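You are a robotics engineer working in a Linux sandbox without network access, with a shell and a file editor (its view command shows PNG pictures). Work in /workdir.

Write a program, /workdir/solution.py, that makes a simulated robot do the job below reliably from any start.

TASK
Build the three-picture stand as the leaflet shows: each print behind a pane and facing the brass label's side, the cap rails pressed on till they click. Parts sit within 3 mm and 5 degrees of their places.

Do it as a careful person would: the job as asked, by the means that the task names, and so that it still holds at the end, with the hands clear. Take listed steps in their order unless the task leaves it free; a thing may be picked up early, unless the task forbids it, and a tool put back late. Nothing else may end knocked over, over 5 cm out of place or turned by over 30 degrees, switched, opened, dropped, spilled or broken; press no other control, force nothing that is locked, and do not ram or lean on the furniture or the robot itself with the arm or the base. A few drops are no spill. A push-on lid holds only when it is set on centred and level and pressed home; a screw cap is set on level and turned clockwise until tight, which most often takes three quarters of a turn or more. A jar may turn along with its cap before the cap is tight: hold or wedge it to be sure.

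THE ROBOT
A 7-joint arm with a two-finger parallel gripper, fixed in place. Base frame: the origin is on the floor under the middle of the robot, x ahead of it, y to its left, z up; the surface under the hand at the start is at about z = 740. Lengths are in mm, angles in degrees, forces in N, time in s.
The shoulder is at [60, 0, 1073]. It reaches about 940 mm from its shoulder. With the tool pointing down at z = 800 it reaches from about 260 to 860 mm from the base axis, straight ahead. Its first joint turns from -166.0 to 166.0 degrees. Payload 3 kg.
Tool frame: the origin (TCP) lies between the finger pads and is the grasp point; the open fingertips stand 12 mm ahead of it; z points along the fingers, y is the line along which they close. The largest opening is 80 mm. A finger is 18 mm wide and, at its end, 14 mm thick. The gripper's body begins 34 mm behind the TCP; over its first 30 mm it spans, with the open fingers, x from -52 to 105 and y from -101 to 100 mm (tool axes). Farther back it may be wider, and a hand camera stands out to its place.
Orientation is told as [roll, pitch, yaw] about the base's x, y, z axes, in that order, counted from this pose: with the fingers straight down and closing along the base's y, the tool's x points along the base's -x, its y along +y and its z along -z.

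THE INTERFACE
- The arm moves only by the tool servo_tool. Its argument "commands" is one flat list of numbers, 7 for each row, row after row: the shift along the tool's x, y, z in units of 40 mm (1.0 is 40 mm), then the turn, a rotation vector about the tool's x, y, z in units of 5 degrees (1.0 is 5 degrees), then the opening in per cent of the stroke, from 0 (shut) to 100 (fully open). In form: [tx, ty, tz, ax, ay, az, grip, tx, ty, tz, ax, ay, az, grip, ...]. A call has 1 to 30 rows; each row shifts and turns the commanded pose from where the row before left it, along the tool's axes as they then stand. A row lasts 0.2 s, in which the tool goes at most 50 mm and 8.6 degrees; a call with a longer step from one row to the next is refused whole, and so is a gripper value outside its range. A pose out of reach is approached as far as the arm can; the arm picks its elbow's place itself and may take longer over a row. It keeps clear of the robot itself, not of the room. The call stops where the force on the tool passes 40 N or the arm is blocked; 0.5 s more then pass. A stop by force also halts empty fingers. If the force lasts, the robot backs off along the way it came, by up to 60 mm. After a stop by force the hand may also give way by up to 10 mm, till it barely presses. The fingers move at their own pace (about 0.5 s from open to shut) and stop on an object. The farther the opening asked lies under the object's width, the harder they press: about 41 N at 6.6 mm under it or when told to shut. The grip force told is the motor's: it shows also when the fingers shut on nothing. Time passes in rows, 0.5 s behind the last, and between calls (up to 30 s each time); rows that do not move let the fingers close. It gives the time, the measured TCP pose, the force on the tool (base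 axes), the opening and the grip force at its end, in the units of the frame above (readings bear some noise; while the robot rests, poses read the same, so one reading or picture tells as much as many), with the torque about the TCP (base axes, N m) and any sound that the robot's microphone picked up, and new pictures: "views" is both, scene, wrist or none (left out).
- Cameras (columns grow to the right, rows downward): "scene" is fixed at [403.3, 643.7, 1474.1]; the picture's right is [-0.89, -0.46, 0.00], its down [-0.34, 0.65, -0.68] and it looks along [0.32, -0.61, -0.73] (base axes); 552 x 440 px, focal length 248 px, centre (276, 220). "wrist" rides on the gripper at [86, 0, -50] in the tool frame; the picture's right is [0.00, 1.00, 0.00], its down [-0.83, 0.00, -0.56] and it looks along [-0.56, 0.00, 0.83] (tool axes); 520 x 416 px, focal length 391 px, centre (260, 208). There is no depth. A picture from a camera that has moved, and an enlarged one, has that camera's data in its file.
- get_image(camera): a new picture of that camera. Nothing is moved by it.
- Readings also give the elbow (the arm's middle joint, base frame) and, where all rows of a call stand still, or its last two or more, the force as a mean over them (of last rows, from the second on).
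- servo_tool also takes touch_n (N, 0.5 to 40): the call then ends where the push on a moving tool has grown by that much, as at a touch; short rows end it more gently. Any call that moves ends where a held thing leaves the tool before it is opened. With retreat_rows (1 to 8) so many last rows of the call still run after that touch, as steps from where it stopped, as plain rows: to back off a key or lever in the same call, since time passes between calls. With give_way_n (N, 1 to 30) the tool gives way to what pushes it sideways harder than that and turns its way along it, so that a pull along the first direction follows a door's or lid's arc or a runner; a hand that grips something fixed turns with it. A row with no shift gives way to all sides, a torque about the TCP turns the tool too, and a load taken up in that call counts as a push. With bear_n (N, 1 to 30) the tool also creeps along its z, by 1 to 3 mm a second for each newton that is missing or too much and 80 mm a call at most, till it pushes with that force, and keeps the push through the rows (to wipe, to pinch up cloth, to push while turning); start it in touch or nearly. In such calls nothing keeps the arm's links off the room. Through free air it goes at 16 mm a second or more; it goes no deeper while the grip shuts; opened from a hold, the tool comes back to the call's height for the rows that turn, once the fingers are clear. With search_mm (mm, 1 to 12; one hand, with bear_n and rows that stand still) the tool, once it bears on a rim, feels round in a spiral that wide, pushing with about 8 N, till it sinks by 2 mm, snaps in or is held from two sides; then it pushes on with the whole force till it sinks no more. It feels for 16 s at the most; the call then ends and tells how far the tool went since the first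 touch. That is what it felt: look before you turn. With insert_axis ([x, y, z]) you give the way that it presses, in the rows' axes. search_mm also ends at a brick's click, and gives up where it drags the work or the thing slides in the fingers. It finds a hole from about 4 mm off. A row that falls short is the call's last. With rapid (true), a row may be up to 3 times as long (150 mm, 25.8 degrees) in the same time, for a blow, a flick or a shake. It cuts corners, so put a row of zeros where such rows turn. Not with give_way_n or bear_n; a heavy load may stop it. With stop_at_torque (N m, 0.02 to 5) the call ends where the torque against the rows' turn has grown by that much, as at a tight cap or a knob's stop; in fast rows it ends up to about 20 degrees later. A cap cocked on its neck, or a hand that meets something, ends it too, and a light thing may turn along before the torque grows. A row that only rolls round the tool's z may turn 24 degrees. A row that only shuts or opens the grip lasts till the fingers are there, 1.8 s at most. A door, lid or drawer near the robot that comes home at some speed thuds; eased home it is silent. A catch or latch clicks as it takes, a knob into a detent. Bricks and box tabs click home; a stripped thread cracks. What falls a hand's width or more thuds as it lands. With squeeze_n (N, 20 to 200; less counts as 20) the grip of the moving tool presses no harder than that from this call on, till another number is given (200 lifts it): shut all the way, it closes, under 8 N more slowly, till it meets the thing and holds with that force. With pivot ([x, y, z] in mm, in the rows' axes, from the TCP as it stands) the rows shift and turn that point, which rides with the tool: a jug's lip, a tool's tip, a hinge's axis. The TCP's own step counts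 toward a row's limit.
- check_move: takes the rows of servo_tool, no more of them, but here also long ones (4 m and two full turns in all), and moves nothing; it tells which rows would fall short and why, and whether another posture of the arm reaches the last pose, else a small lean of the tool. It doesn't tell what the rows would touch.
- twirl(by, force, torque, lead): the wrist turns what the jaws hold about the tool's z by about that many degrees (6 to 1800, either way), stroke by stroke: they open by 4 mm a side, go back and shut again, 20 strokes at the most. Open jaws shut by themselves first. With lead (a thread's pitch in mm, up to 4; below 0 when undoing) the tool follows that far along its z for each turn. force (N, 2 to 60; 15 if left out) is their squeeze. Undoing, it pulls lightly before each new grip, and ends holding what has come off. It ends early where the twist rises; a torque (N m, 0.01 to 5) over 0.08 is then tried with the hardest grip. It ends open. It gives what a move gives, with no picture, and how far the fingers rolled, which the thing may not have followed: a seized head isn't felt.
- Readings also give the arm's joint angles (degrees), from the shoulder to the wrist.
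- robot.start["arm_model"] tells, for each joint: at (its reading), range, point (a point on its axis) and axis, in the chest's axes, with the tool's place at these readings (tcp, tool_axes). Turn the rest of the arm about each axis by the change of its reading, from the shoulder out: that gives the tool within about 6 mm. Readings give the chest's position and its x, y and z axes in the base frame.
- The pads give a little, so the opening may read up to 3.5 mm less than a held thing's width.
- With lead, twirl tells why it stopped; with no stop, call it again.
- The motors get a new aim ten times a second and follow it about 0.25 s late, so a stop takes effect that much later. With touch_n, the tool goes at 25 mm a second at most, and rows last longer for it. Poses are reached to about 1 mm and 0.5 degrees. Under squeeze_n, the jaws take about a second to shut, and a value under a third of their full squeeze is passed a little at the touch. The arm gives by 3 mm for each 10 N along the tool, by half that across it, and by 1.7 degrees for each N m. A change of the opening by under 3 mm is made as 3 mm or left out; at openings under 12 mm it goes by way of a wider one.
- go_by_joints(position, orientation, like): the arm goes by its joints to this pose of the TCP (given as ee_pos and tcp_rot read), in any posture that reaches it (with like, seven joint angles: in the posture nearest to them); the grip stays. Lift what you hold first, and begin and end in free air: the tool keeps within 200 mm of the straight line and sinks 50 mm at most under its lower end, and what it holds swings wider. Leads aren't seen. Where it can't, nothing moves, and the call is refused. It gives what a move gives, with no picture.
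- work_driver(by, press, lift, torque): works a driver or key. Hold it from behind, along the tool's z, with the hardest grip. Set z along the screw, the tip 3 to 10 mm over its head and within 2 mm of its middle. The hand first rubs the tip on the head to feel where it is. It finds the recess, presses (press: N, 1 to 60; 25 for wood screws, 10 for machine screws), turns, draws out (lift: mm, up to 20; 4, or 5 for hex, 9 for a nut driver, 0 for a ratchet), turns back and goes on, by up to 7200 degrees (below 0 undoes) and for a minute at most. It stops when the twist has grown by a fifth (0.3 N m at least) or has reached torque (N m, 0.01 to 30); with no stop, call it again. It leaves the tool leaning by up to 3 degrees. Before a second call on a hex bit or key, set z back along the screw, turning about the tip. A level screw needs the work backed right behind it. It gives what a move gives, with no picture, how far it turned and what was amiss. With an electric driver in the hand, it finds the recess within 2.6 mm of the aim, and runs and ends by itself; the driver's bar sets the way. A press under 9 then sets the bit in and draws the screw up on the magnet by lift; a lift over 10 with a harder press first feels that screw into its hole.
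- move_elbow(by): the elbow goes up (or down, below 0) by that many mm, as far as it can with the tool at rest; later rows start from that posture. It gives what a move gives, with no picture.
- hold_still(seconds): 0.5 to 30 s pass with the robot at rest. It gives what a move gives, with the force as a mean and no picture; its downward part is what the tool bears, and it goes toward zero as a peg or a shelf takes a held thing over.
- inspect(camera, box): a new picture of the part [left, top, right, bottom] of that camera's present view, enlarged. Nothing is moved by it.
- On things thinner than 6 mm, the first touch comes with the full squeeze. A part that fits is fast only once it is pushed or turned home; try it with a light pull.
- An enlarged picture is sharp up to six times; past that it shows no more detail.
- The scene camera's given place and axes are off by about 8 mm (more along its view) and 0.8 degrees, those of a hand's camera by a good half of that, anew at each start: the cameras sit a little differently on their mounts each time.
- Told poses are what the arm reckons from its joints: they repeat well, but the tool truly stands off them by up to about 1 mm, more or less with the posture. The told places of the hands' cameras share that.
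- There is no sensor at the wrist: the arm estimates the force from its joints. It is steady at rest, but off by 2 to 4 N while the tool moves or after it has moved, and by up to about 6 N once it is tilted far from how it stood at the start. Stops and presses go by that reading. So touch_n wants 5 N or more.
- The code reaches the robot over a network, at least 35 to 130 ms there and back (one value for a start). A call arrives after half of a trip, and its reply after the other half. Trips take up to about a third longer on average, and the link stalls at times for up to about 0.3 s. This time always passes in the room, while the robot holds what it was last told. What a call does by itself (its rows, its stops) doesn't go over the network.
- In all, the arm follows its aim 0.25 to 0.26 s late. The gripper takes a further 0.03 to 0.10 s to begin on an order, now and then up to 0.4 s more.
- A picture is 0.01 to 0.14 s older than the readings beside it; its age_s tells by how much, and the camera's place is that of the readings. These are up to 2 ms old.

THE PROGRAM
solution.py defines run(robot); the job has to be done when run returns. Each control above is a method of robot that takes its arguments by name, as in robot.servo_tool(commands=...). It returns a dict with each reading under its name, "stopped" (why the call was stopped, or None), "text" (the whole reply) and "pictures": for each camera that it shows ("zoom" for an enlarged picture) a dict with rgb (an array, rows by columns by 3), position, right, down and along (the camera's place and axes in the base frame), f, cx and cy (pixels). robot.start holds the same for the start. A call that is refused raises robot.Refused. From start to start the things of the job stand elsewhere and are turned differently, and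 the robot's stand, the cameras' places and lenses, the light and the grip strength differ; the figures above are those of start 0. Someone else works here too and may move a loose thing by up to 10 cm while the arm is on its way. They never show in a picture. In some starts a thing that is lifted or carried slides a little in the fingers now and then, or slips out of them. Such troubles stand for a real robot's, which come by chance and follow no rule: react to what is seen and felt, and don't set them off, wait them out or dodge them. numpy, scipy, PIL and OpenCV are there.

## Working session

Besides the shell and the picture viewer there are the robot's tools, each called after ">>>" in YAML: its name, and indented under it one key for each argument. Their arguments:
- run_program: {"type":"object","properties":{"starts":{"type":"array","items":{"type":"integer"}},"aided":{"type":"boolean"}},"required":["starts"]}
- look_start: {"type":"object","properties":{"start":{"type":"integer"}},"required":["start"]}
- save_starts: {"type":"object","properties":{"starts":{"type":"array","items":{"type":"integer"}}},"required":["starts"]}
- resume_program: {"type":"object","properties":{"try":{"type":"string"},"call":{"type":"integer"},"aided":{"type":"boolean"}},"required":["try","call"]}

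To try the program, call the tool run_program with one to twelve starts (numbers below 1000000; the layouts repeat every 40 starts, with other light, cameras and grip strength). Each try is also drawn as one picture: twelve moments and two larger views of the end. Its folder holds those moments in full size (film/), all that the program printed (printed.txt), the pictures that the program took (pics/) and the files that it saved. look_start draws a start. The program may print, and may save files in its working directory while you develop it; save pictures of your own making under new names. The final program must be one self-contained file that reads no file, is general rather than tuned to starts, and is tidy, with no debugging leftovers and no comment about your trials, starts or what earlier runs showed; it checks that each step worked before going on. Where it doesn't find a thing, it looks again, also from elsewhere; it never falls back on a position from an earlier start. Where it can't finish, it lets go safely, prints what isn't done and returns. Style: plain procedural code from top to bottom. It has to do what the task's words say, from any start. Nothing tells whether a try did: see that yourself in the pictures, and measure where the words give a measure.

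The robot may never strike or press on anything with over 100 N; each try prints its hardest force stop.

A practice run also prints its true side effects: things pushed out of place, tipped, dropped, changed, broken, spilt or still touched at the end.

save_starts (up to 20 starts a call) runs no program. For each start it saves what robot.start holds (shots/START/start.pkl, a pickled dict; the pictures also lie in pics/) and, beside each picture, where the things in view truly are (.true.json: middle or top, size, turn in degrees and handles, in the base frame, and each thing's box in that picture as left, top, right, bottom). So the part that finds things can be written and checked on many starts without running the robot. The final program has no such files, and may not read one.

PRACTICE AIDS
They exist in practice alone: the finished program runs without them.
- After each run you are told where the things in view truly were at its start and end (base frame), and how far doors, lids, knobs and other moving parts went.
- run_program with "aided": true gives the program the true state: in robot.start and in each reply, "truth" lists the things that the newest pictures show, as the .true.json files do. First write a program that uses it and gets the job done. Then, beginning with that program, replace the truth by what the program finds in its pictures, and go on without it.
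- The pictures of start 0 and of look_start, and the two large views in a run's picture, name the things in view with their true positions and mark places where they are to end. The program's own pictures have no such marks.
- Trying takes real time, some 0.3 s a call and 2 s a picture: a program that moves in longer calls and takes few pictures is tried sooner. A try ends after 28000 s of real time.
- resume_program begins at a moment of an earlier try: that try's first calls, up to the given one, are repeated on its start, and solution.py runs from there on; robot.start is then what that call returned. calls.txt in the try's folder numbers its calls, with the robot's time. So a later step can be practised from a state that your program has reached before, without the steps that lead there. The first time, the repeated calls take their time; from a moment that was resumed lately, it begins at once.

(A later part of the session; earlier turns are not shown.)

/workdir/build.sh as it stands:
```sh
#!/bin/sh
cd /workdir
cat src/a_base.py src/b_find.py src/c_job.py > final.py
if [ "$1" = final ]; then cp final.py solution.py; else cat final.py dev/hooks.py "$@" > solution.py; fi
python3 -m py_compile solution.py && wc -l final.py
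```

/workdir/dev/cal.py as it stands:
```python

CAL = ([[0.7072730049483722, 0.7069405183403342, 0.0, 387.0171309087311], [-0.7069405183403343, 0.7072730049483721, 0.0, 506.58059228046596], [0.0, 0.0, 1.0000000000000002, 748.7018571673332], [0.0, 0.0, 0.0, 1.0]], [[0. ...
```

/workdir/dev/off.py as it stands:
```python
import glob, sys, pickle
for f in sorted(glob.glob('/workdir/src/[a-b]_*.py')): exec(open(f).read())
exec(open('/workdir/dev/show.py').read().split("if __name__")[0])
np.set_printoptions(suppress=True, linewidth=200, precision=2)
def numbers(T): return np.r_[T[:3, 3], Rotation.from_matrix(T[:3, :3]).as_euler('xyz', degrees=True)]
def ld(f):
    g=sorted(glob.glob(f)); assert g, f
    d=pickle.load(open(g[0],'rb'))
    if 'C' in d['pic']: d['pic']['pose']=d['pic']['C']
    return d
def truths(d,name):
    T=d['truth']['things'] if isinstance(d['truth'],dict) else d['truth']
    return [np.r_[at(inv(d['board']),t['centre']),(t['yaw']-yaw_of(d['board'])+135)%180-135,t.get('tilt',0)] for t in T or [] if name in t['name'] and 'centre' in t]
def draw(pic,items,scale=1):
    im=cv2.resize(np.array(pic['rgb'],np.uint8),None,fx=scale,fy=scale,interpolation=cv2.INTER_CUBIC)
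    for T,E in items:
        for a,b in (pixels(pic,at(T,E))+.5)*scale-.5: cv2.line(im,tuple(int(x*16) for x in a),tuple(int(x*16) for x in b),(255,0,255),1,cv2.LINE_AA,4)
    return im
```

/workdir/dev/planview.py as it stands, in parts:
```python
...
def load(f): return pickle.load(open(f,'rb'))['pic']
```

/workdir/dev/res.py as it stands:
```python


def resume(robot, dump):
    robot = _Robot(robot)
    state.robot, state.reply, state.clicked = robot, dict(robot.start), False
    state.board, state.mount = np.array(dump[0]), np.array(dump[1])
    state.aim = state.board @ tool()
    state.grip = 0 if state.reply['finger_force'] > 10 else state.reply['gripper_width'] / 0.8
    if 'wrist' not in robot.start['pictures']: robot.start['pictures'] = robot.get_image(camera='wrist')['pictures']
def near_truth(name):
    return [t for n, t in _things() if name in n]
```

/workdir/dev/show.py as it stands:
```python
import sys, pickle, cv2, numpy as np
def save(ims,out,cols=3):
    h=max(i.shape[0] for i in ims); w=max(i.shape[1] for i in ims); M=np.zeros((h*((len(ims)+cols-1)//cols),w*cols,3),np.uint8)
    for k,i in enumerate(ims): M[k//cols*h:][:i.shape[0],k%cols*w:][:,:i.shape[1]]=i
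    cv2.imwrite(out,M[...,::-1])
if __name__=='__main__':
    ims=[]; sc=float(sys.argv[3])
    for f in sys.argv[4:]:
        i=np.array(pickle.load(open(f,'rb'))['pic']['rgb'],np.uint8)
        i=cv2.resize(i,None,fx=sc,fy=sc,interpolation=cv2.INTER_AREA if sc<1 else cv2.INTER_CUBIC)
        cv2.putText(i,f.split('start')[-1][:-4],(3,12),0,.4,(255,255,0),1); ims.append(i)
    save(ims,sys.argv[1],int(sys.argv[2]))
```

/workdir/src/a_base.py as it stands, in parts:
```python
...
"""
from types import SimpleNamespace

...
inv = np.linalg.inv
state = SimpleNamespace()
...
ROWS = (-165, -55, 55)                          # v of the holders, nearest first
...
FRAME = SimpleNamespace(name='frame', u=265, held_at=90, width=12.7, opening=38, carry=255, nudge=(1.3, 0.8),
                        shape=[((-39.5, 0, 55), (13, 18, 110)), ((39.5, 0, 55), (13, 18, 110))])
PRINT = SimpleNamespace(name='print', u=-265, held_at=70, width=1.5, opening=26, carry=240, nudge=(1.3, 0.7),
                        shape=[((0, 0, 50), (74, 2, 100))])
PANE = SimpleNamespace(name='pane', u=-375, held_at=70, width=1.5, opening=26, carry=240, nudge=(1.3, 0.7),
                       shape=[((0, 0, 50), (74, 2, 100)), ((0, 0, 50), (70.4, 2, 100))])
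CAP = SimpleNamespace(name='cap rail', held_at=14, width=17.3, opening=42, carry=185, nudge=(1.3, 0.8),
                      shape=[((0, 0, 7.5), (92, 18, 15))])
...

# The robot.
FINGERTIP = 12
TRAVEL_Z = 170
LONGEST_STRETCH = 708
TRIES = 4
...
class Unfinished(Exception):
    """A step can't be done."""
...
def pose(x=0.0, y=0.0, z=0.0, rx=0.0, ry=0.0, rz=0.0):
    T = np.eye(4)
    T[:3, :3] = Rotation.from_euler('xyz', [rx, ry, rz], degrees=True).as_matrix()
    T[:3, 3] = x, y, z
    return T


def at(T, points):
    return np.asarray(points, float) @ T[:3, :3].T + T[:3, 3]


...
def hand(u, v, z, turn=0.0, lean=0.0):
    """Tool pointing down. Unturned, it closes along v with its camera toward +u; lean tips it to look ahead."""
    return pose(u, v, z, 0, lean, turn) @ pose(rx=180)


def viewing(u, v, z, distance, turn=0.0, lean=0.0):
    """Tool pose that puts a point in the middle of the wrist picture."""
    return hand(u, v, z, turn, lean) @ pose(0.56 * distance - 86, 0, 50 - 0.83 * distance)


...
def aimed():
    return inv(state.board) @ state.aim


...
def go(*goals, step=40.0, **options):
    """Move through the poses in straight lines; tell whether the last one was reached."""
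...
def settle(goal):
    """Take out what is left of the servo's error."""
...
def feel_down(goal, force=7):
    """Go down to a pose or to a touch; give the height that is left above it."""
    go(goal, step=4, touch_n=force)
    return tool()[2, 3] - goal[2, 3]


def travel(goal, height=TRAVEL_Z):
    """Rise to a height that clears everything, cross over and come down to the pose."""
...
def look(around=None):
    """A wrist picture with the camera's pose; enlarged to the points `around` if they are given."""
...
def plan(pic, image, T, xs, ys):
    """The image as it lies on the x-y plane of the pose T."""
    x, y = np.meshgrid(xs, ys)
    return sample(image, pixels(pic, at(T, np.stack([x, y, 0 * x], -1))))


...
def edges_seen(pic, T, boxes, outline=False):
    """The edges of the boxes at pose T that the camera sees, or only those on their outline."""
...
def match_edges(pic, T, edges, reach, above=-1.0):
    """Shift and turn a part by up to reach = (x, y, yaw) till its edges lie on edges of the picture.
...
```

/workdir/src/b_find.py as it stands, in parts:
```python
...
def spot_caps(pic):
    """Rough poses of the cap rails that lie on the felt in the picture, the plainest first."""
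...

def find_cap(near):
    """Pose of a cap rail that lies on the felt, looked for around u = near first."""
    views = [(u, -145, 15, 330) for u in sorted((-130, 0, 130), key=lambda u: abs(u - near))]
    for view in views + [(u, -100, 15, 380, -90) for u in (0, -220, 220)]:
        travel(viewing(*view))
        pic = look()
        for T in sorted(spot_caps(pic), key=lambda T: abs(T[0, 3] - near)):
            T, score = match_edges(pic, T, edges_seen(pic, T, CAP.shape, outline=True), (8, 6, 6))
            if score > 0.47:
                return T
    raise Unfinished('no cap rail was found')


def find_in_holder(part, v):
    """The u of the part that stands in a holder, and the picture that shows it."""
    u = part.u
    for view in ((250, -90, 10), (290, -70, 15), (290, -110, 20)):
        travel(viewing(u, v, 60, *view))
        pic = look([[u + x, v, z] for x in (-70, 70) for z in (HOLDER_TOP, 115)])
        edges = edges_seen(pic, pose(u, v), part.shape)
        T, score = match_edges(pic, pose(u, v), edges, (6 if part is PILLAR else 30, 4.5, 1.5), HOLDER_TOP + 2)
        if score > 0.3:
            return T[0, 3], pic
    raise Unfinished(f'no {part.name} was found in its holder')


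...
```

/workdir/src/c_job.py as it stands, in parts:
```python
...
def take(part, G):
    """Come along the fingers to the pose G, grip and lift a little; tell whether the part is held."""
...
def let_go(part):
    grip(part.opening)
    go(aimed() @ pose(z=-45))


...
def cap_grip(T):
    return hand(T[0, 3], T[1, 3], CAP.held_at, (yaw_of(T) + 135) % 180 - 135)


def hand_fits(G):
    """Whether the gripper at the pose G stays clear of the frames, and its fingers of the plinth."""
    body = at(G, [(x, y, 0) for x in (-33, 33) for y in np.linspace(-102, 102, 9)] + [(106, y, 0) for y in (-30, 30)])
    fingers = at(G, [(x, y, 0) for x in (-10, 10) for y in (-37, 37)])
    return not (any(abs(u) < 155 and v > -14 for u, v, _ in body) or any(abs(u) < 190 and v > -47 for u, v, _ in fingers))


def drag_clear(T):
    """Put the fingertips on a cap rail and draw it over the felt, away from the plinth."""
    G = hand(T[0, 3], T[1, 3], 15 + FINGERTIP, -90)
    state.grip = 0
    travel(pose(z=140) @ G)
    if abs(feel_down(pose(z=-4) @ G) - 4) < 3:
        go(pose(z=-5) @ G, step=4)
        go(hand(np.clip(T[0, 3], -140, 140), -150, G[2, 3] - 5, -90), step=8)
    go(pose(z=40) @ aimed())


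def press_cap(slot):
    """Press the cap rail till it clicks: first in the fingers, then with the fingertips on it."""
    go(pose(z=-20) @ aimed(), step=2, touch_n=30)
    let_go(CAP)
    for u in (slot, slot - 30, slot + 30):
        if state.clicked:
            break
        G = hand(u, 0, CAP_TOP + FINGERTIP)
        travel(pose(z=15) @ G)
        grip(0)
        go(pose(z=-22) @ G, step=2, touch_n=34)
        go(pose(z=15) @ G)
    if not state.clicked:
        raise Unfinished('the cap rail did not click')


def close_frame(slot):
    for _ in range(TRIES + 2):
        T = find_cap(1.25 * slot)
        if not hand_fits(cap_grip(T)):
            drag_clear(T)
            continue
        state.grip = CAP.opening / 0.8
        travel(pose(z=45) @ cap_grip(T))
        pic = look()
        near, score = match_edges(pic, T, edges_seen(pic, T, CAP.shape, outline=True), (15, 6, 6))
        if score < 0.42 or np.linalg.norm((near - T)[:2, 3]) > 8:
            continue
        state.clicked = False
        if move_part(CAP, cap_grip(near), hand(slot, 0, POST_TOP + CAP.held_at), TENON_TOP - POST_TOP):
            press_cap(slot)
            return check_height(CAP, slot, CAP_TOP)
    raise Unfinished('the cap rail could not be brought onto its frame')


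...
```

View /workdir/runs/034_start26/film.png

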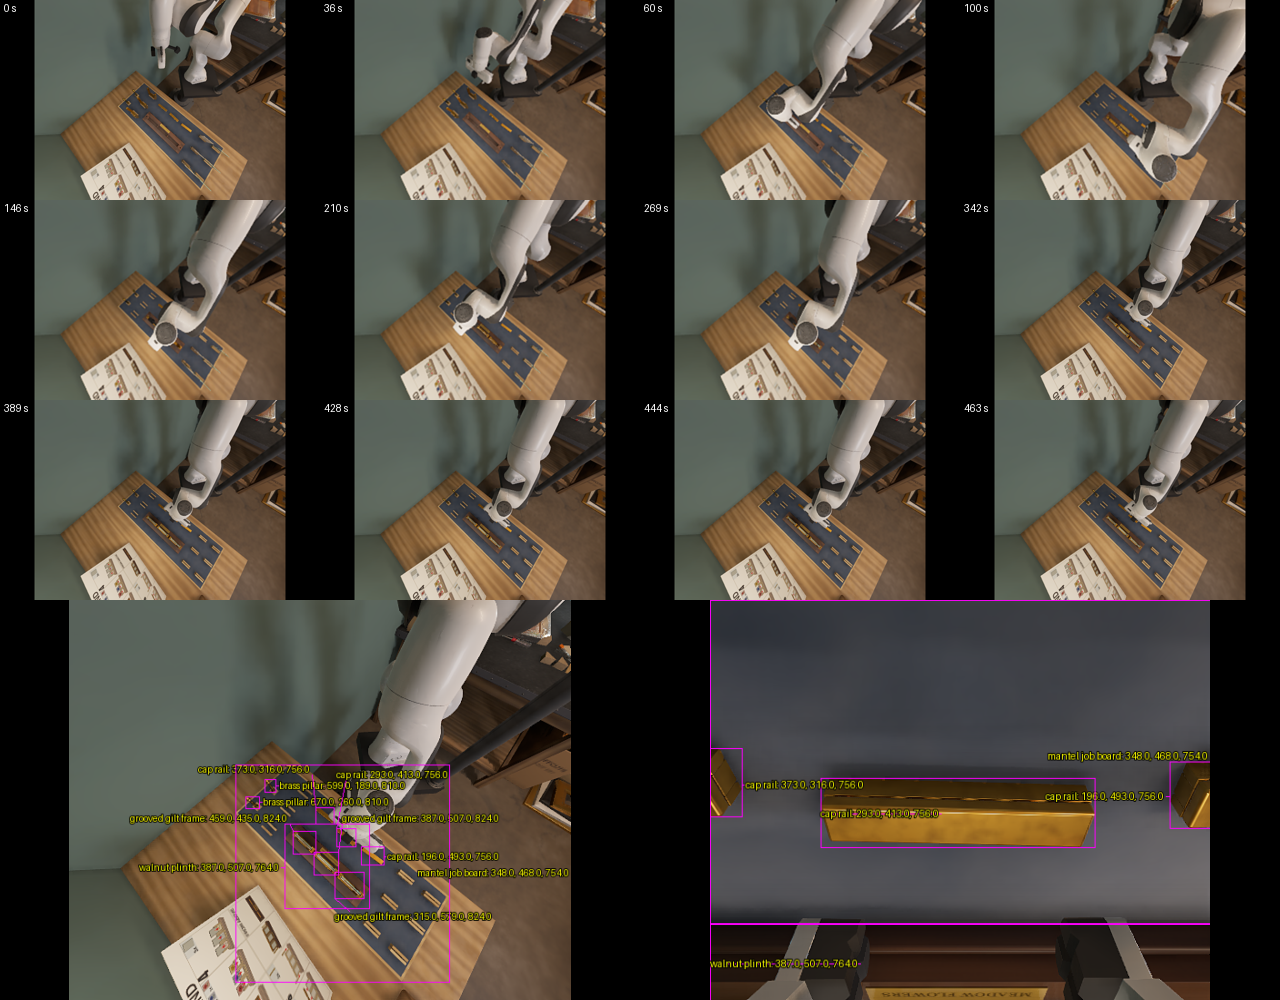

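```bash
cd /workdir; cat > /tmp/t.py <<'E'
exec(open('/workdir/dev/off.py').read())
for f in sorted(glob.glob('runs/014_start2/d0*.pkl')):
    d=pickle.load(open(f,'rb'))
    L=[t for t in truths(d,'cap') if t[0]>100 and t[2]<20]
    if L: print(f[-14:],L[0],end='; ')
out=[]
for f,u,v in (('runs/033_start35/d020*',-375,-55),('runs/033_start35/d011*',265,-165),('runs/033_start35/d012*',265,-55)):
    d=ld(f); pic=d['pic']
    p=np.nan_to_num(plan(pic,np.float32(pic['rgb']),pose(u,v,20),np.arange(-60,60,.25),np.arange(40,-40,-.25))).astype(np.uint8).copy()
    p[::40,::2]=255; p[::2,::40]=255; out.append(p)
cv2.imwrite('/tmp/a.png',np.hstack(out)[...,::-1])
E
python3 /tmp/t.py | cut -c1-900
```

```text
_frame_pre.pkl [ 149.38 -150.05    6.69  -33.03    0.  ]; rame_hover.pkl [ 149.38 -150.05    6.69  -33.03    0.  ]; ame_hoverz.pkl [ 149.38 -150.05    6.69  -33.03    0.  ]; frame_done.pkl [ 149.38 -150.05    6.69  -33.03    0.  ]; _frame_pre.pkl [ 149.38 -150.05    6.69  -33.03    0.  ]; rame_hover.pkl [ 149.38 -150.05    6.69  -33.03    0.  ]; ame_hoverz.pkl [ 149.38 -150.05    6.69  -33.03    0.  ]; frame_done.pkl [ 149.38 -150.05    6.69  -33.03    0.  ]; _frame_pre.pkl [ 149.38 -150.05    6.69  -33.03    0.  ]; rame_hover.pkl [ 149.38 -150.05    6.69  -33.03    0.  ]; ame_hoverz.pkl [ 149.38 -150.05    6.69  -33.03    0.  ]; frame_done.pkl [ 149.38 -150.05    6.69  -33.03    0.  ]; _print_pre.pkl [ 149.38 -150.05    6.69  -33.03    0.  ]; rint_hover.pkl [ 149.38 -150.05    6.69  -33.03    0.  ]; int_hoverz.pkl [ 149.38 -150.05    6.69  -33.03    0.  ]; print_done.pkl [ 149.38 -150.0
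```

View /tmp/a.png

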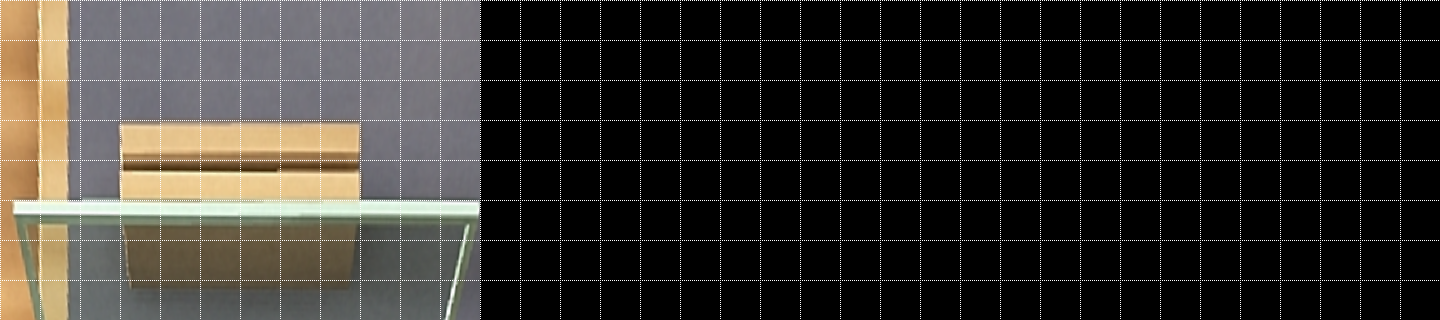

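```bash
cd /workdir; python3 - <<'E'
a=open('src/a_base.py').read()
a=a.replace("width=17.3, opening=42,","width=17.3, opening=32,")
a=a.replace("""
# The robot.
""","""# What stands fixed on the felt: u, v, half the length and half the width of the plinth and the holders.
FIXTURES = [(0, 0, 186, 44)] + [(part.u, v, 30, 18) for part in (FRAME, PRINT, PANE) for v in ROWS]

# The robot.
""")
open('src/a_base.py','w').write(a)
b=open('src/b_find.py').read()
old=b[b.index("def find_cap(near)"):b.index("def find_in_holder")]
b=b.replace(old,'''def match_cap(pic, T, reach):
    return match_edges(pic, T, edges_seen(pic, T, CAP.shape, outline=True), (reach, 6, 6))


def find_caps(near):
    """Poses of the cap rails in the first view that shows any, those nearest to u = near first."""
    views = [(u, -145, 15, 330) for u in sorted((-130, 0, 130), key=lambda u: abs(u - near))]
    for view in views + [(u, -100, 15, 380, -90) for u in (0, -220, 220)]:
        travel(viewing(*view))
        pic = look()
        caps = [T for T, score in (match_cap(pic, T, 8) for T in spot_caps(pic)) if score > 0.47]
        if caps:
            return sorted(caps, key=lambda T: abs(T[0, 3] - near))
    raise Unfinished('no cap rail was found')


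''')
open('src/b_find.py','w').write(b)
c=open('src/c_job.py').read()
old=c[c.index("def hand_fits"):c.index("def press_cap")]
c=c.replace(old,'''def area(T, x, y):
    """Points all over the rectangle that reaches x and y to either side of the pose T."""
    return at(T, [(a, b, 0) for a in np.linspace(-x, x, 13) for b in np.linspace(-y, y, 21)])


def overlap(points, T, x, y):
    return (abs(at(inv(T), points)[:, :2]) < (x, y)).all(1).any()


def blocked(points, caps):
    return (any(overlap(points, pose(u, v), x, y) for u, v, x, y in FIXTURES) or
            any(overlap(points, T, 46, 9) for T in caps))


def hand_fits(G, caps):
    """Whether the gripper at the pose G stays clear of the frames, and its fingers of all that lies around."""
    body = np.vstack([area(G, 33, 102), area(G @ pose(27), 80, 30)])
    return not (overlap(body, np.eye(4), 155, 14) or blocked(area(G, 11, CAP.opening / 2 + 16), caps))


def push_clear(T, caps):
    """Push a cap rail toward a free spot of the felt, with shut fingertips set down beside it."""
    def room(spot):
        return min([110] + [np.linalg.norm(spot - C[:3, 3]) for C in caps]) - 0.3 * np.linalg.norm(spot - T[:3, 3])

    du, dv, _ = max(([u, -165, 0] for u in range(-140, 141, 20)), key=room) - T[:3, 3]
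    for turn, along in product((0, 25, -25, 50, -50, 65, -65), (0, 20, -20, 40, -40)):
        line = pose(*at(T, [along, 0, 2.5]), rz=np.degrees(np.arctan2(dv, du)) + turn)
        tips = [hand(*at(line, [x, 0, 0]), -90, 12) for x in (30, *range(0, -120, -2))]
        first = next(tip for tip in tips[1:] if not overlap(area(tip, 14, 18), T, 46, 9))
        if not blocked(area(first, 11, 16), caps):
            start, end = (pose(z=2) @ tip @ pose(z=-FINGERTIP) for tip in (first, tips[0]))
            state.grip = 0
            if travel(pose(z=35) @ start):
                settle(pose(z=35) @ start)
                if feel_down(start) < 4:
                    go(end, step=5, touch_n=12)
                go(pose(z=35) @ aimed())
            return
    raise Unfinished('the fingers find no room beside the cap rail')


''')
old=c[c.index("def close_frame"):c.index("        if score < 0.42")]
c=c.replace(old,'''def close_frame(slot):
    for _ in range(2 * TRIES):
        T, *others = find_caps(1.25 * slot)
        if not hand_fits(cap_grip(T), others):
            push_clear(T, others)
            continue
        state.grip = CAP.opening / 0.8
        travel(pose(z=45) @ cap_grip(T))
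        near, score = match_cap(look(), T, 15)
''')
open('src/c_job.py','w').write(c)
a=open('src/a_base.py').read()
a=a.replace("from types import","from itertools import product\nfrom types import")
open('src/a_base.py','w').write(a)
h=open('dev/hooks.py').read().replace('drag_clear','push_clear')
open('dev/hooks.py','w').write(h)
E
cat > dev/x.py <<'E'
def caps_now():
    look(); return near_truth('cap')
def show(t): return f'({t[0]:.0f},{t[1]:.0f},{t[3]:.0f}' + (f' z{t[2]:.0f} TILT{t[4]:.0f})' if t[4] > 5 or t[2] > 9.5 else ')')
def run(robot):
    resume(robot, CAL); _tag[0] = 'x'
    rng = np.random.default_rng(SEED)
    T = find_caps(0)[0]
    for n in range(N):
        # carry to a start, then shove toward the plinth
        th = rng.choice([0, 0, 0, 10, -10, 25, -25, 45, -45]); u = rng.uniform(-30, 30); gap = rng.choice([0, 5, 12, 20, 30, 45])
        if not take(CAP, cap_grip(T)): print('take failed'); return
        G = hand(u, -125, 14, th); travel(pose(z=30) @ G, 45); feel_down(G); let_go(CAP)
        ext = 46 * abs(np.sin(np.radians(th))) + 9
        dv = -44 - gap - ext + 125
        S = hand(u, -125, 14.5, th - 90 if abs(th) < 30 else -90) 
        S = pose(0, -28 if abs(th) < 30 else -45) @ S
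        state.grip = 50 if abs(th) < 30 else 0
        if abs(th) >= 20: S = pose(0, -8) @ S
        travel(pose(z=35) @ S, 60); feel_down(S); go(pose(0, dv + (10 if abs(th) < 20 else 16)) @ S, step=5, touch_n=8); go(pose(0, -5, 40) @ aimed())
        out = []
        for k in range(8):
            T, *others = find_caps(0)
            out.append(show(min(near_truth('cap'), key=lambda t: np.linalg.norm(t[:2] - T[:2, 3]))))
            if hand_fits(cap_grip(T), others): break
            push_clear(T, others)
        print(*out)
    print(*[x for x in _notes if 'push_clear' not in x][:6], sep='\n')
SEED, N = 1, 16
E
./build.sh dev/res.py dev/cal.py dev/x.py
```

```text
767 final.py
```

>>> resume_program:
  try: "032_start26"
  call: 206
  aided: true

```text
start 26: the program crashed; ended at 410 s after 46 calls; force stops 0; side effects: none; picture: runs/035_start26/film.png
truly, at the start (base frame, mm): grooved gilt frame middle [613.0, 358.0, 808.0], turned -45.0 degrees; red flower print middle [161.0, 656.0, 799.0], turned -45.0 degrees; acrylic pane middle [161.0, 812.0, 799.0], turned -45.0 degrees; grooved gilt frame middle [535.0, 281.0, 808.0], turned -45.0 degrees; blue flower print middle [84.0, 579.0, 799.0], turned -45.0 degrees; acrylic pane middle [84.0, 734.0, 799.0], turned -45.0 degrees; grooved gilt frame middle [458.0, 203.0, 808.0], turned -45.0 degrees; yellow flower print middle [239.0, 734.0, 799.0], turned -45.0 degrees; acrylic pane middle [6.0, 656.0, 799.0], turned -45.0 degrees; brass pillar middle [670.0, 260.0, 810.0], turned -45.0 degrees; brass pillar middle [599.0, 189.0, 810.0], turned -45.0 degrees; cap rail middle [196.0, 493.0, 756.0], turned -41.0 degrees; cap rail middle [284.0, 404.0, 756.0], turned -48.0 degrees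; cap rail middle [373.0, 316.0, 756.0], turned -43.0 degrees
truly, at the end (base frame, mm): grooved gilt frame middle [315.0, 579.0, 824.0], turned -45.0 degrees; red flower print middle [317.0, 580.0, 832.0], turned -45.0 degrees; acrylic pane middle [457.0, 433.0, 832.0], turned -45.0 degrees; grooved gilt frame middle [387.0, 507.0, 824.0], turned -45.0 degrees; blue flower print middle [388.0, 509.0, 832.0], turned -45.0 degrees; acrylic pane middle [385.0, 506.0, 832.0], turned -45.0 degrees; grooved gilt frame middle [459.0, 435.0, 824.0], turned -45.0 degrees; yellow flower print middle [461.0, 437.0, 832.0], turned -45.0 degrees; acrylic pane middle [313.0, 577.0, 832.0], turned -45.0 degrees; brass pillar middle [670.0, 260.0, 810.0], turned -45.0 degrees; brass pillar middle [599.0, 189.0, 810.0], turned -45.0 degrees; cap rail middle [196.0, 493.0, 756.0], turned -41.0 degrees; cap rail middle [370.0, 449.0, 756.0], turned -45.0 degrees; cap rail middle [373.0, 316.0, 756.0], turned -43.0 degrees; mantel job board middle [348.0, 468.0, 754.0], turned -45.0 degrees; walnut plinth middle [387.0, 507.0, 764.0], turned -45.0 degrees
(34,-81,-9) (31,-131,-15)
Traceback (most recent call last):
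  File "solution.py", line 878, in run
    push_clear(T, others)
    ~~~~~~~~~~^^^^^^^^^^^
  File "solution.py", line 812, in g
    r = f(*a, **k)
  File "solution.py", line 685, in push_clear
    raise Unfinished('the fingers find no room beside the cap rail')
<run_path>.Unfinished: the fingers find no room beside the cap rail
```

```bash
cd /workdir; python3 - <<'E'
c=open('src/c_job.py').read()
c=c.replace("""    for turn, along in product((0, 25, -25, 50, -50, 65, -65), (0, 20, -20, 40, -40)):
        line = pose(*at(T, [along, 0, 2.5]), rz=np.degrees(np.arctan2(dv, du)) + turn)
""","""    for ahead, turn, along in product((0, 10, 18), (0, 25, -25, 50, -50, 65, -65), (0, 20, -20, 40, -40)):
        line = pose(*at(T, [along, 0, 2.5]), rz=np.degrees(np.arctan2(dv, du))) @ pose(ahead, rz=turn)
""")
open('src/c_job.py','w').write(c)
E
./build.sh dev/res.py dev/cal.py dev/x.py; cat > /tmp/t.py <<'E'
import sys; sys.path.insert(0,'/workdir')
import final as f, numpy as np, time
f.travel=lambda G,*a: (print('  start',(G@f.pose(z=12))[:2,3].round(),end=''),True)[1]
f.settle=lambda G:0; f.feel_down=lambda G:0; f.aimed=lambda:np.eye(4)
f.go=lambda G,**k: k and print(' end',(G@f.pose(z=12))[:2,3].round())
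for u,v,th in [(29,-53,0),(29,-58,0),(29,-65,0),(29,-72,0),(29,-80,0),(29,-62,10),(29,-75,25),(29,-85,45),(-150,-53,0),(-200,-110,0),(-215,-140,90),(215,-100,60),(-185,-165,0),(-240,-110,0)]:
    T=f.pose(u,v,rz=th); others=[f.pose(-125,-145),f.pose(125,-145)] if abs(u)<100 else [f.pose(0,-145)]
    print(u,v,th,f.hand_fits(f.cap_grip(T),others),end=''); t=time.time()
    try: f.push_clear(T,others)
    except f.Unfinished: print(' none')
print(time.time()-t)
E
python3 /tmp/t.py
```

```text
767 final.py
29 -53 0 False  start [ 94. -58.] end [ 37. -68.]
29 -58 0 False  start [ 94. -55.] end [ 39. -80.]
29 -65 0 False  start [ 94. -55.] end [ -1. -70.]
29 -72 0 False  start [ 95. -61.] end [ 41. -84.]
29 -80 0 False  start [ 37. -57.] end [  19. -108.]
29 -62 10 False  start [-36. -59.] end [ 10. -98.]
29 -75 25 False  start [-11. -60.] end [  -4. -122.]
29 -85 45 False  start [ 11. -57.] end [  18. -129.]
-150 -53 0 False  start [-204.  -29.] end [-175.  -79.]
-200 -110 0 True  start [-225.  -87.] end [-178. -130.]
-215 -140 90 False  start [-243. -131.] end [-187. -149.]
215 -100 60 True  start [259. -87.] end [ 186. -108.]
-185 -165 0 True  start [-214. -188.] end [-138. -152.]
-240 -110 0 True  start [-282.  -87.] end [-214. -124.]
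0.005953550338745117
```

```bash
cd /workdir; python3 - <<'E'
c=open('src/c_job.py').read()
c=c.replace("""    for ahead, turn, along in product((0, 10, 18), (0, 25, -25, 50, -50, 65, -65), (0, 20, -20, 40, -40)):
""","""    for turn, ahead, along in product(sorted(range(-70, 71, 10), key=abs), (0, 8, 16), (0, 20, -20, 40, -40)):
""")
open('src/c_job.py','w').write(c)
E
./build.sh dev/res.py dev/cal.py dev/x.py; python3 /tmp/t.py | head -9
```

```text
767 final.py
29 -53 0 False  start [ 93. -55.] end [ 16. -76.]
29 -58 0 False  start [ 94. -60.] end [ 38. -86.]
29 -65 0 False  start [ 93. -55.] end [ 42. -89.]
29 -72 0 False  start [ 93. -55.] end [  45. -100.]
29 -80 0 False  start [ 37. -57.] end [  19. -108.]
29 -62 10 False  start [ 95. -56.] end [ 37. -83.]
29 -75 25 False  start [ -2. -56.] end [ -11. -122.]
29 -85 45 False  start [ 10. -58.] end [  -4. -143.]
-150 -53 0 False  start [-204.  -30.] end [-177.  -88.]Traceback (most recent call last):
  File "/tmp/t.py", line 9, in <module>
    try: f.push_clear(T,others)
         ~~~~~~~~~~~~^^^^^^^^^^
  File "/workdir/final.py", line 675, in push_clear
    first = next(tip for tip in tips[1:] if not overlap(area(tip, 14, 18), T, 46, 9))
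StopIteration
```

>>> resume_program:
  try: "032_start26"
  call: 206
  aided: true

```text
start 26: the program ran to its end; ended at 909 s after 298 calls; force stops 1, the hardest at 40 N; side effects: trio pane1 is still touched; picture: runs/036_start26/film.png
truly, at the start (base frame, mm): grooved gilt frame middle [613.0, 358.0, 808.0], turned -45.0 degrees; red flower print middle [161.0, 656.0, 799.0], turned -45.0 degrees; acrylic pane middle [161.0, 812.0, 799.0], turned -45.0 degrees; grooved gilt frame middle [535.0, 281.0, 808.0], turned -45.0 degrees; blue flower print middle [84.0, 579.0, 799.0], turned -45.0 degrees; acrylic pane middle [84.0, 734.0, 799.0], turned -45.0 degrees; grooved gilt frame middle [458.0, 203.0, 808.0], turned -45.0 degrees; yellow flower print middle [239.0, 734.0, 799.0], turned -45.0 degrees; acrylic pane middle [6.0, 656.0, 799.0], turned -45.0 degrees; brass pillar middle [670.0, 260.0, 810.0], turned -45.0 degrees; brass pillar middle [599.0, 189.0, 810.0], turned -45.0 degrees; cap rail middle [196.0, 493.0, 756.0], turned -41.0 degrees; cap rail middle [284.0, 404.0, 756.0], turned -48.0 degrees; cap rail middle [373.0, 316.0, 756.0], turned -43.0 degrees
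truly, at the end (base frame, mm): grooved gilt frame middle [315.0, 579.0, 824.0], turned -45.0 degrees; acrylic pane middle [457.0, 434.0, 832.0], turned -45.0 degrees; grooved gilt frame middle [387.0, 507.0, 824.0], turned -45.0 degrees; blue flower print middle [389.0, 509.0, 832.0], turned -45.0 degrees; acrylic pane middle [385.0, 506.0, 832.0], turned -45.0 degrees; grooved gilt frame middle [459.0, 435.0, 824.0], turned -45.0 degrees; yellow flower print middle [461.0, 437.0, 832.0], turned -45.0 degrees; brass pillar middle [670.0, 260.0, 810.0], turned -45.0 degrees; brass pillar middle [599.0, 189.0, 810.0], turned -45.0 degrees; cap rail middle [400.0, 420.0, 756.0], turned -45.0 degrees; cap rail middle [431.0, 367.0, 756.0], turned -29.0 degrees; cap rail middle [352.0, 437.0, 756.0], turned -41.0 degrees; mantel job board middle [348.0, 468.0, 754.0], turned -45.0 degrees; walnut plinth middle [387.0, 507.0, 764.0], turned -45.0 degrees; leaflet middle [595.0, 799.0, 873.0], turned -52.0 degrees
(32,-82,-10) (30,-133,-11)
(27,-53,-0) (-19,-54,-2) (23,-56,3) (51,-58,5) (80,-60,9) (106,-62,11) (-126,-145,4)
(-7,-56,2) (23,-58,6) (47,-60,9) (125,-145,2)
(-6,-82,-0) (-4,-131,-0)
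(-40,-97,25) (-31,-147,11)
(0,-122,41)
(6,-108,27) (16,-159,14)
(-4,-70,-1) (24,-74,4) (24,-74,4) (24,-74,4) (24,-74,4) (24,-74,4) (24,-74,4) (24,-74,4)
take failed
```

```bash
cd /workdir; python3 - <<'E'
c=open('src/c_job.py').read()
old=c[c.index("def push_clear"):c.index("def press_cap")]
c=c.replace(old,'''def pushes(T, goal):
    """Ways to push a cap rail toward a goal, the best first: the opening and the fingertips' start and end."""
    du, dv, _ = goal - T[:3, 3]
    for turn, along in product((0, 15, -15, 30, -30), (0, 20, -20, 35, -35)):
        line = pose(*at(T, [along, 0, 0]), rz=np.degrees(np.arctan2(dv, du)) + turn)
        for back in range(0, 120, 2):
            start = hand(*at(line, [-back, 0, 0]), -90, 12)
            if not overlap(area(start, 14, 18), T, 46, 9):
                yield 0, start, hand(*at(line, [30, 0, 0]), -90, 12)
                break
    # Where the fingers don't fit behind it, one pad of the open hand draws its end round.
    for end in sorted(at(T, [[-58, 0, 0], [58, 0, 0]]), key=lambda end: end[1]):
        side = np.sign(end[0] - T[0, 3])
        start = pose(end[0], min(end[1], -58), rz=20 * side) @ hand(-47 * side, 0, 0, -90, 12)
        yield 80, start, pose(-35 * side, -35) @ start


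def push_clear(T, caps):
    """Push a cap rail that the hand can't take toward a free spot of the felt."""
    def room(spot):
        return min([110] + [np.linalg.norm(spot - C[:3, 3]) for C in caps]) - 0.3 * np.linalg.norm(spot - T[:3, 3])

    for opening, *tips in pushes(T, max(([u, -165, 0] for u in range(-140, 141, 20)), key=room)):
        fingers = np.vstack([area(tips[0] @ pose(y=k * (opening / 2 + 7)), 11, 9) for k in (-1, 1)])
        start, end = (pose(z=4.5) @ tip @ pose(z=-FINGERTIP) for tip in tips)
        state.grip = opening / 0.8
        if not blocked(fingers, [T, *caps]) and travel(pose(z=35) @ start):
            settle(pose(z=35) @ start)
            down = feel_down(start) < 4
            if down:
                go(end, step=5, touch_n=12)
            go(pose(z=35) @ aimed())
            if down:
                return
    raise Unfinished('the fingers find no room beside the cap rail')


''')
open('src/c_job.py','w').write(c)
x=open('dev/x.py').read()
x=x.replace("gap = rng.choice([0, 5, 12, 20, 30, 45])","gap = rng.choice([0, 0, 5, 12, 18, 22, 26])").replace("[0, 0, 0, 10, -10, 25, -25, 45, -45]","[0, 0, 0, 0, 10, -10, 18, -18]")
x=x.replace("            T, *others = find_caps(0)\n","            T, *others = sorted(find_caps(0), key=lambda C: np.linalg.norm(C[:2, 3] - [0, -60]))\n")
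x=x.replace("        print(*out)\n","        print(*out)\n        if not hand_fits(cap_grip(T), others): break\n")
open('dev/x.py','w').write(x)
E
./build.sh dev/res.py dev/cal.py dev/x.py; python3 /tmp/t.py
```

```text
782 final.py
29 -53 0 False none
29 -58 0 False none
29 -65 0 False none
29 -72 0 False none
29 -80 0 False  start [ 37. -57.] end [  19. -108.]
29 -62 10 False  start [ 42. -74.] end [   7. -109.]
29 -75 25 False  start [ -1. -56.] end [  -4. -120.]
29 -85 45 False  start [  9. -60.] end [   2. -140.]
-150 -53 0 False none
-200 -110 0 True  start [-225.  -87.] end [-178. -130.]
-215 -140 90 False  start [-243. -131.] end [-187. -149.]
215 -100 60 True  start [257. -92.] end [ 178. -130.]
-185 -165 0 True  start [-205. -188.] end [-139. -150.]
-240 -110 0 True  start [-282.  -87.] end [-214. -124.]
0.005297660827636719
```

>>> resume_program:
  try: "032_start26"
  call: 206
  aided: true

```text
start 26: the program crashed; ended at 363 s after 21 calls; force stops 0; side effects: none; picture: runs/037_start26/film.png
truly, at the start (base frame, mm): grooved gilt frame middle [613.0, 358.0, 808.0], turned -45.0 degrees; red flower print middle [161.0, 656.0, 799.0], turned -45.0 degrees; acrylic pane middle [161.0, 812.0, 799.0], turned -45.0 degrees; grooved gilt frame middle [535.0, 281.0, 808.0], turned -45.0 degrees; blue flower print middle [84.0, 579.0, 799.0], turned -45.0 degrees; acrylic pane middle [84.0, 734.0, 799.0], turned -45.0 degrees; grooved gilt frame middle [458.0, 203.0, 808.0], turned -45.0 degrees; yellow flower print middle [239.0, 734.0, 799.0], turned -45.0 degrees; acrylic pane middle [6.0, 656.0, 799.0], turned -45.0 degrees; brass pillar middle [670.0, 260.0, 810.0], turned -45.0 degrees; brass pillar middle [599.0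, 189.0, 810.0], turned -45.0 degrees; cap rail middle [196.0, 493.0, 756.0], turned -41.0 degrees; cap rail middle [284.0, 404.0, 756.0], turned -48.0 degrees; cap rail middle [373.0, 316.0, 756.0], turned -43.0 degrees
truly, at the end (base frame, mm): grooved gilt frame middle [315.0, 579.0, 824.0], turned -45.0 degrees; red flower print middle [317.0, 580.0, 832.0], turned -45.0 degrees; acrylic pane middle [457.0, 433.0, 832.0], turned -45.0 degrees; grooved gilt frame middle [387.0, 507.0, 824.0], turned -45.0 degrees; blue flower print middle [388.0, 509.0, 832.0], turned -45.0 degrees; acrylic pane middle [385.0, 506.0, 832.0], turned -45.0 degrees; grooved gilt frame middle [459.0, 435.0, 824.0], turned -45.0 degrees; yellow flower print middle [461.0, 437.0, 832.0], turned -45.0 degrees; acrylic pane middle [313.0, 577.0, 832.0], turned -45.0 degrees; brass pillar middle [670.0, 260.0, 810.0], turned -45.0 degrees; brass pillar middle [599.0, 189.0, 810.0], turned -45.0 degrees; cap rail middle [196.0, 493.0, 756.0], turned -41.0 degrees; cap rail middle [361.0, 442.0, 756.0], turned -46.0 degrees; cap rail middle [373.0, 316.0, 756.0], turned -43.0 degrees; mantel job board middle [348.0, 468.0, 754.0], turned -45.0 degrees; walnut plinth middle [387.0, 507.0, 764.0], turned -45.0 degrees
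Traceback (most recent call last):
  File "solution.py", line 893, in run
    push_clear(T, others)
    ~~~~~~~~~~^^^^^^^^^^^
  File "solution.py", line 827, in g
    r = f(*a, **k)
  File "solution.py", line 700, in push_clear
    raise Unfinished('the fingers find no room beside the cap rail')
<run_path>.Unfinished: the fingers find no room beside the cap rail
```

```bash
cd /workdir; sed -i 's/\[\[-58, 0, 0\], \[58, 0, 0\]\]/[[-61, 0, 0], [61, 0, 0]]/' src/c_job.py; ./build.sh dev/res.py dev/cal.py dev/x.py; python3 /tmp/t.py | head -9
```

```text
782 final.py
29 -53 0 False  start [ 12. -74.] end [  47. -109.]
29 -58 0 False  start [ 12. -74.] end [  47. -109.]
29 -65 0 False  start [ 12. -81.] end [  47. -116.]
29 -72 0 False  start [ 12. -88.] end [  47. -123.]
29 -80 0 False  start [ 37. -57.] end [  19. -108.]
29 -62 10 False  start [ 13. -89.] end [  48. -124.]
29 -75 25 False  start [ -1. -56.] end [  -4. -120.]
29 -85 45 False  start [  9. -60.] end [   2. -140.]
-150 -53 0 False  start [-167.  -74.] end [-132. -109.]
```

>>> resume_program:
  try: "032_start26"
  call: 206
  aided: true

```text
start 26: the program ran to its end; ended at 480 s after 84 calls; force stops 0; side effects: none; picture: runs/038_start26/film.png
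truly, at the start (base frame, mm): grooved gilt frame middle [613.0, 358.0, 808.0], turned -45.0 degrees; red flower print middle [161.0, 656.0, 799.0], turned -45.0 degrees; acrylic pane middle [161.0, 812.0, 799.0], turned -45.0 degrees; grooved gilt frame middle [535.0, 281.0, 808.0], turned -45.0 degrees; blue flower print middle [84.0, 579.0, 799.0], turned -45.0 degrees; acrylic pane middle [84.0, 734.0, 799.0], turned -45.0 degrees; grooved gilt frame middle [458.0, 203.0, 808.0], turned -45.0 degrees; yellow flower print middle [239.0, 734.0, 799.0], turned -45.0 degrees; acrylic pane middle [6.0, 656.0, 799.0], turned -45.0 degrees; brass pillar middle [670.0, 260.0, 810.0], turned -45.0 degrees; brass pillar middle [599.0, 189.0, 810.0], turned -45.0 degrees; cap rail middle [196.0, 493.0, 756.0], turned -41.0 degrees; cap rail middle [284.0, 404.0, 756.0], turned -48.0 degrees; cap rail middle [373.0, 316.0, 756.0], turned -43.0 degrees
truly, at the end (base frame, mm): grooved gilt frame middle [315.0, 579.0, 824.0], turned -45.0 degrees; grooved gilt frame middle [387.0, 507.0, 824.0], turned -45.0 degrees; grooved gilt frame middle [459.0, 435.0, 824.0], turned -45.0 degrees; brass pillar middle [670.0, 260.0, 810.0], turned -45.0 degrees; brass pillar middle [599.0, 189.0, 810.0], turned -45.0 degrees; cap rail middle [167.0, 505.0, 756.0], turned -49.0 degrees; cap rail middle [308.0, 492.0, 756.0], turned -56.0 degrees; cap rail middle [373.0, 316.0, 756.0], turned -43.0 degrees; mantel job board middle [348.0, 468.0, 754.0], turned -45.0 degrees; walnut plinth middle [387.0, 507.0, 764.0], turned -45.0 degrees
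(28,-65,-0) (16,-65,-2) (5,-66,-3) (-5,-67,-5) (-15,-67,-7) (-23,-66,-7) (-31,-66,-9) (-40,-66,-10)
```

```bash
cd /workdir; python3 - <<'E'
c=open('src/c_job.py').read()
old=c[c.index("def pushes"):c.index("def press_cap")]
c=c.replace(old,'''def pushes(T, goal):
    """Ways to push a cap rail toward a goal, the best first: where the fingertips start and where they end."""
    du, dv, _ = goal - T[:3, 3]
    for turn, along in product((0, 15, -15, 30, -30), (0, 20, -20, 35, -35)):
        line = pose(*at(T, [along, 0, 0]), rz=np.degrees(np.arctan2(dv, du)) + turn)
        for start in at(line, [[-back, 0, 0] for back in range(0, 120, 2)]):
            if not overlap(area(pose(*start), 18, 13), T, 46, 9):
                yield start, at(line, [30, 0, 0])
                break
    # Where the fingers don't fit behind it, it is slid along to the plinth's end.
    for side in np.copysign(1, T[0, 3]) * np.array([1, -1]):
        u, v, _ = at(T, [-66 * side, 0, 0])
        yield [u, min(v, -56), 0], [115 * side, min(v, -56), 0]


def push_clear(T, caps):
    """Push a cap rail that the hand can't take toward a free spot of the felt, with shut fingertips."""
    def room(spot):
        return min([110] + [np.linalg.norm(spot - C[:3, 3]) for C in caps]) - 0.3 * np.linalg.norm(spot - T[:3, 3])

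    state.grip = 0
    for tips in pushes(T, max(([u, -165, 0] for u in range(-140, 141, 20)), key=room)):
        start, end = (hand(u, v, 4.5, -90, 12) @ pose(z=-FINGERTIP) for u, v, _ in tips)
        if not blocked(area(pose(*tips[0]), 16, 11), [T, *caps]) and travel(pose(z=35) @ start):
            settle(pose(z=35) @ start)
            down = feel_down(start) < 4
            if down:
                go(end, step=5, touch_n=12)
            go(pose(z=35) @ aimed())
            if down:
                return
    raise Unfinished('the fingers find no room beside the cap rail')


''')
open('src/c_job.py','w').write(c)
x=open('dev/x.py').read()
x=x.replace("""            T, *others = sorted(find_caps(0), key=lambda C: np.linalg.norm(C[:2, 3] - [0, -60]))
""","""            T, *others = find_caps(last); last = T[0, 3] if hand_fits(cap_grip(T), others) else 0
""").replace("        out = []\n","        out = []; last = 0\n")
x=x.replace("    T = find_caps(0)[0]\n","""    for s, spot in ((-1, (-320, -110)), (1, (320, -130))):
        T = find_caps(130 * s)[0]; take(CAP, cap_grip(T)); G = hand(spot[0], spot[1], 14, 0) if s < 0 else hand(-320, 0, 14, 0); travel(pose(z=30) @ G, 185); feel_down(G); let_go(CAP)
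    T = find_caps(0)[0]
""")
x=x.replace("T, *others = find_caps(last); last = T[0, 3] if hand_fits(cap_grip(T), others) else 0","T, *others = find_caps(0)").replace("u = rng.uniform(-30, 30)","u = rng.uniform(-140, 140)")
open('dev/x.py','w').write(x)
E
./build.sh dev/res.py dev/cal.py dev/x.py; python3 /tmp/t.py | head -9
```

```text
779 final.py
29 -53 0 False  start [-37. -56.] end [115. -56.]
29 -58 0 False  start [-37. -58.] end [115. -58.]
29 -65 0 False  start [-37. -65.] end [115. -65.]
29 -72 0 False  start [-37. -72.] end [115. -72.]
29 -80 0 False  start [ 37. -57.] end [  19. -108.]
29 -62 10 False  start [-36. -73.] end [115. -73.]
29 -75 25 False  start [ -1. -56.] end [  -4. -120.]
29 -85 45 False  start [  9. -60.] end [   2. -140.]
-150 -53 0 False  start [-84. -56.] end [-115.  -56.]
```

>>> resume_program:
  try: "032_start26"
  call: 206
  aided: true

```text
start 26: the program crashed; ended at 1071 s after 431 calls; force stops 3, the hardest at 56 N; side effects: none; picture: runs/039_start26/film.png
truly, at the start (base frame, mm): grooved gilt frame middle [613.0, 358.0, 808.0], turned -45.0 degrees; red flower print middle [161.0, 656.0, 799.0], turned -45.0 degrees; acrylic pane middle [161.0, 812.0, 799.0], turned -45.0 degrees; grooved gilt frame middle [535.0, 281.0, 808.0], turned -45.0 degrees; blue flower print middle [84.0, 579.0, 799.0], turned -45.0 degrees; acrylic pane middle [84.0, 734.0, 799.0], turned -45.0 degrees; grooved gilt frame middle [458.0, 203.0, 808.0], turned -45.0 degrees; yellow flower print middle [239.0, 734.0, 799.0], turned -45.0 degrees; acrylic pane middle [6.0, 656.0, 799.0], turned -45.0 degrees; brass pillar middle [670.0, 260.0, 810.0], turned -45.0 degrees; brass pillar middle [599.0, 189.0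, 810.0], turned -45.0 degrees; cap rail middle [196.0, 493.0, 756.0], turned -41.0 degrees; cap rail middle [284.0, 404.0, 756.0], turned -48.0 degrees; cap rail middle [373.0, 316.0, 756.0], turned -43.0 degrees
truly, at the end (base frame, mm): grooved gilt frame middle [316.0, 577.0, 824.0], turned -45.0 degrees; red flower print middle [318.0, 579.0, 832.0], turned -45.0 degrees; acrylic pane middle [463.0, 429.0, 838.0], turned -45.0 degrees; grooved gilt frame middle [391.0, 503.0, 830.0], turned -45.0 degrees; blue flower print middle [394.0, 503.0, 838.0], turned -45.0 degrees; acrylic pane middle [391.0, 500.0, 838.0], turned -45.0 degrees; grooved gilt frame middle [463.0, 431.0, 831.0], turned -44.0 degrees; yellow flower print middle [466.0, 432.0, 838.0], turned -44.0 degrees; acrylic pane middle [315.0, 575.0, 832.0], turned -45.0 degrees; brass pillar middle [670.0, 259.0, 810.0], turned -45.0 degrees; brass pillar middle [599.0, 189.0, 810.0], turned -45.0 degrees; cap rail middle [414.0, 406.0, 756.0], turned -45.0 degrees; cap rail middle [479.0, 333.0, 758.0], turned -45.0 degrees; walnut plinth middle [389.0, 505.0, 764.0], turned -45.0 degrees; mantel job board middle [348.0, 468.0, 754.0], turned -45.0 degrees; leaflet middle [595.0, 799.0, 873.0], turned -52.0 degrees
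(126,-66,-0) (-320,0,-0)
(-138,-74,-5 z9 TILT90) (87,-66,2 z9 TILT90) (84,-70,-2 z9 TILT90) (89,-68,-0 z9 TILT90) (87,-63,-3 z9 TILT90) (-319,-109,-0)
(-22,-57,1) (0,-58,-1) (-0,-58,-0) (188,-64,-0) (2,-58,1) (183,-111,-8)
(-25,-74,-0) (-175,-74,-0) (-165,-122,12)
(-123,-73,-12) (-142,-109,-41) (-160,-158,-25)
(-0,-90,19) (8,-141,6)
(68,-82,16) (82,-117,43)
Traceback (most recent call last):
  File "solution.py", line 892, in run
    push_clear(T, others)
    ~~~~~~~~~~^^^^^^^^^^^
  File "solution.py", line 824, in g
    r = f(*a, **k)
  File "solution.py", line 697, in push_clear
    raise Unfinished('the fingers find no room beside the cap rail')
<run_path>.Unfinished: the fingers find no room beside the cap rail
```

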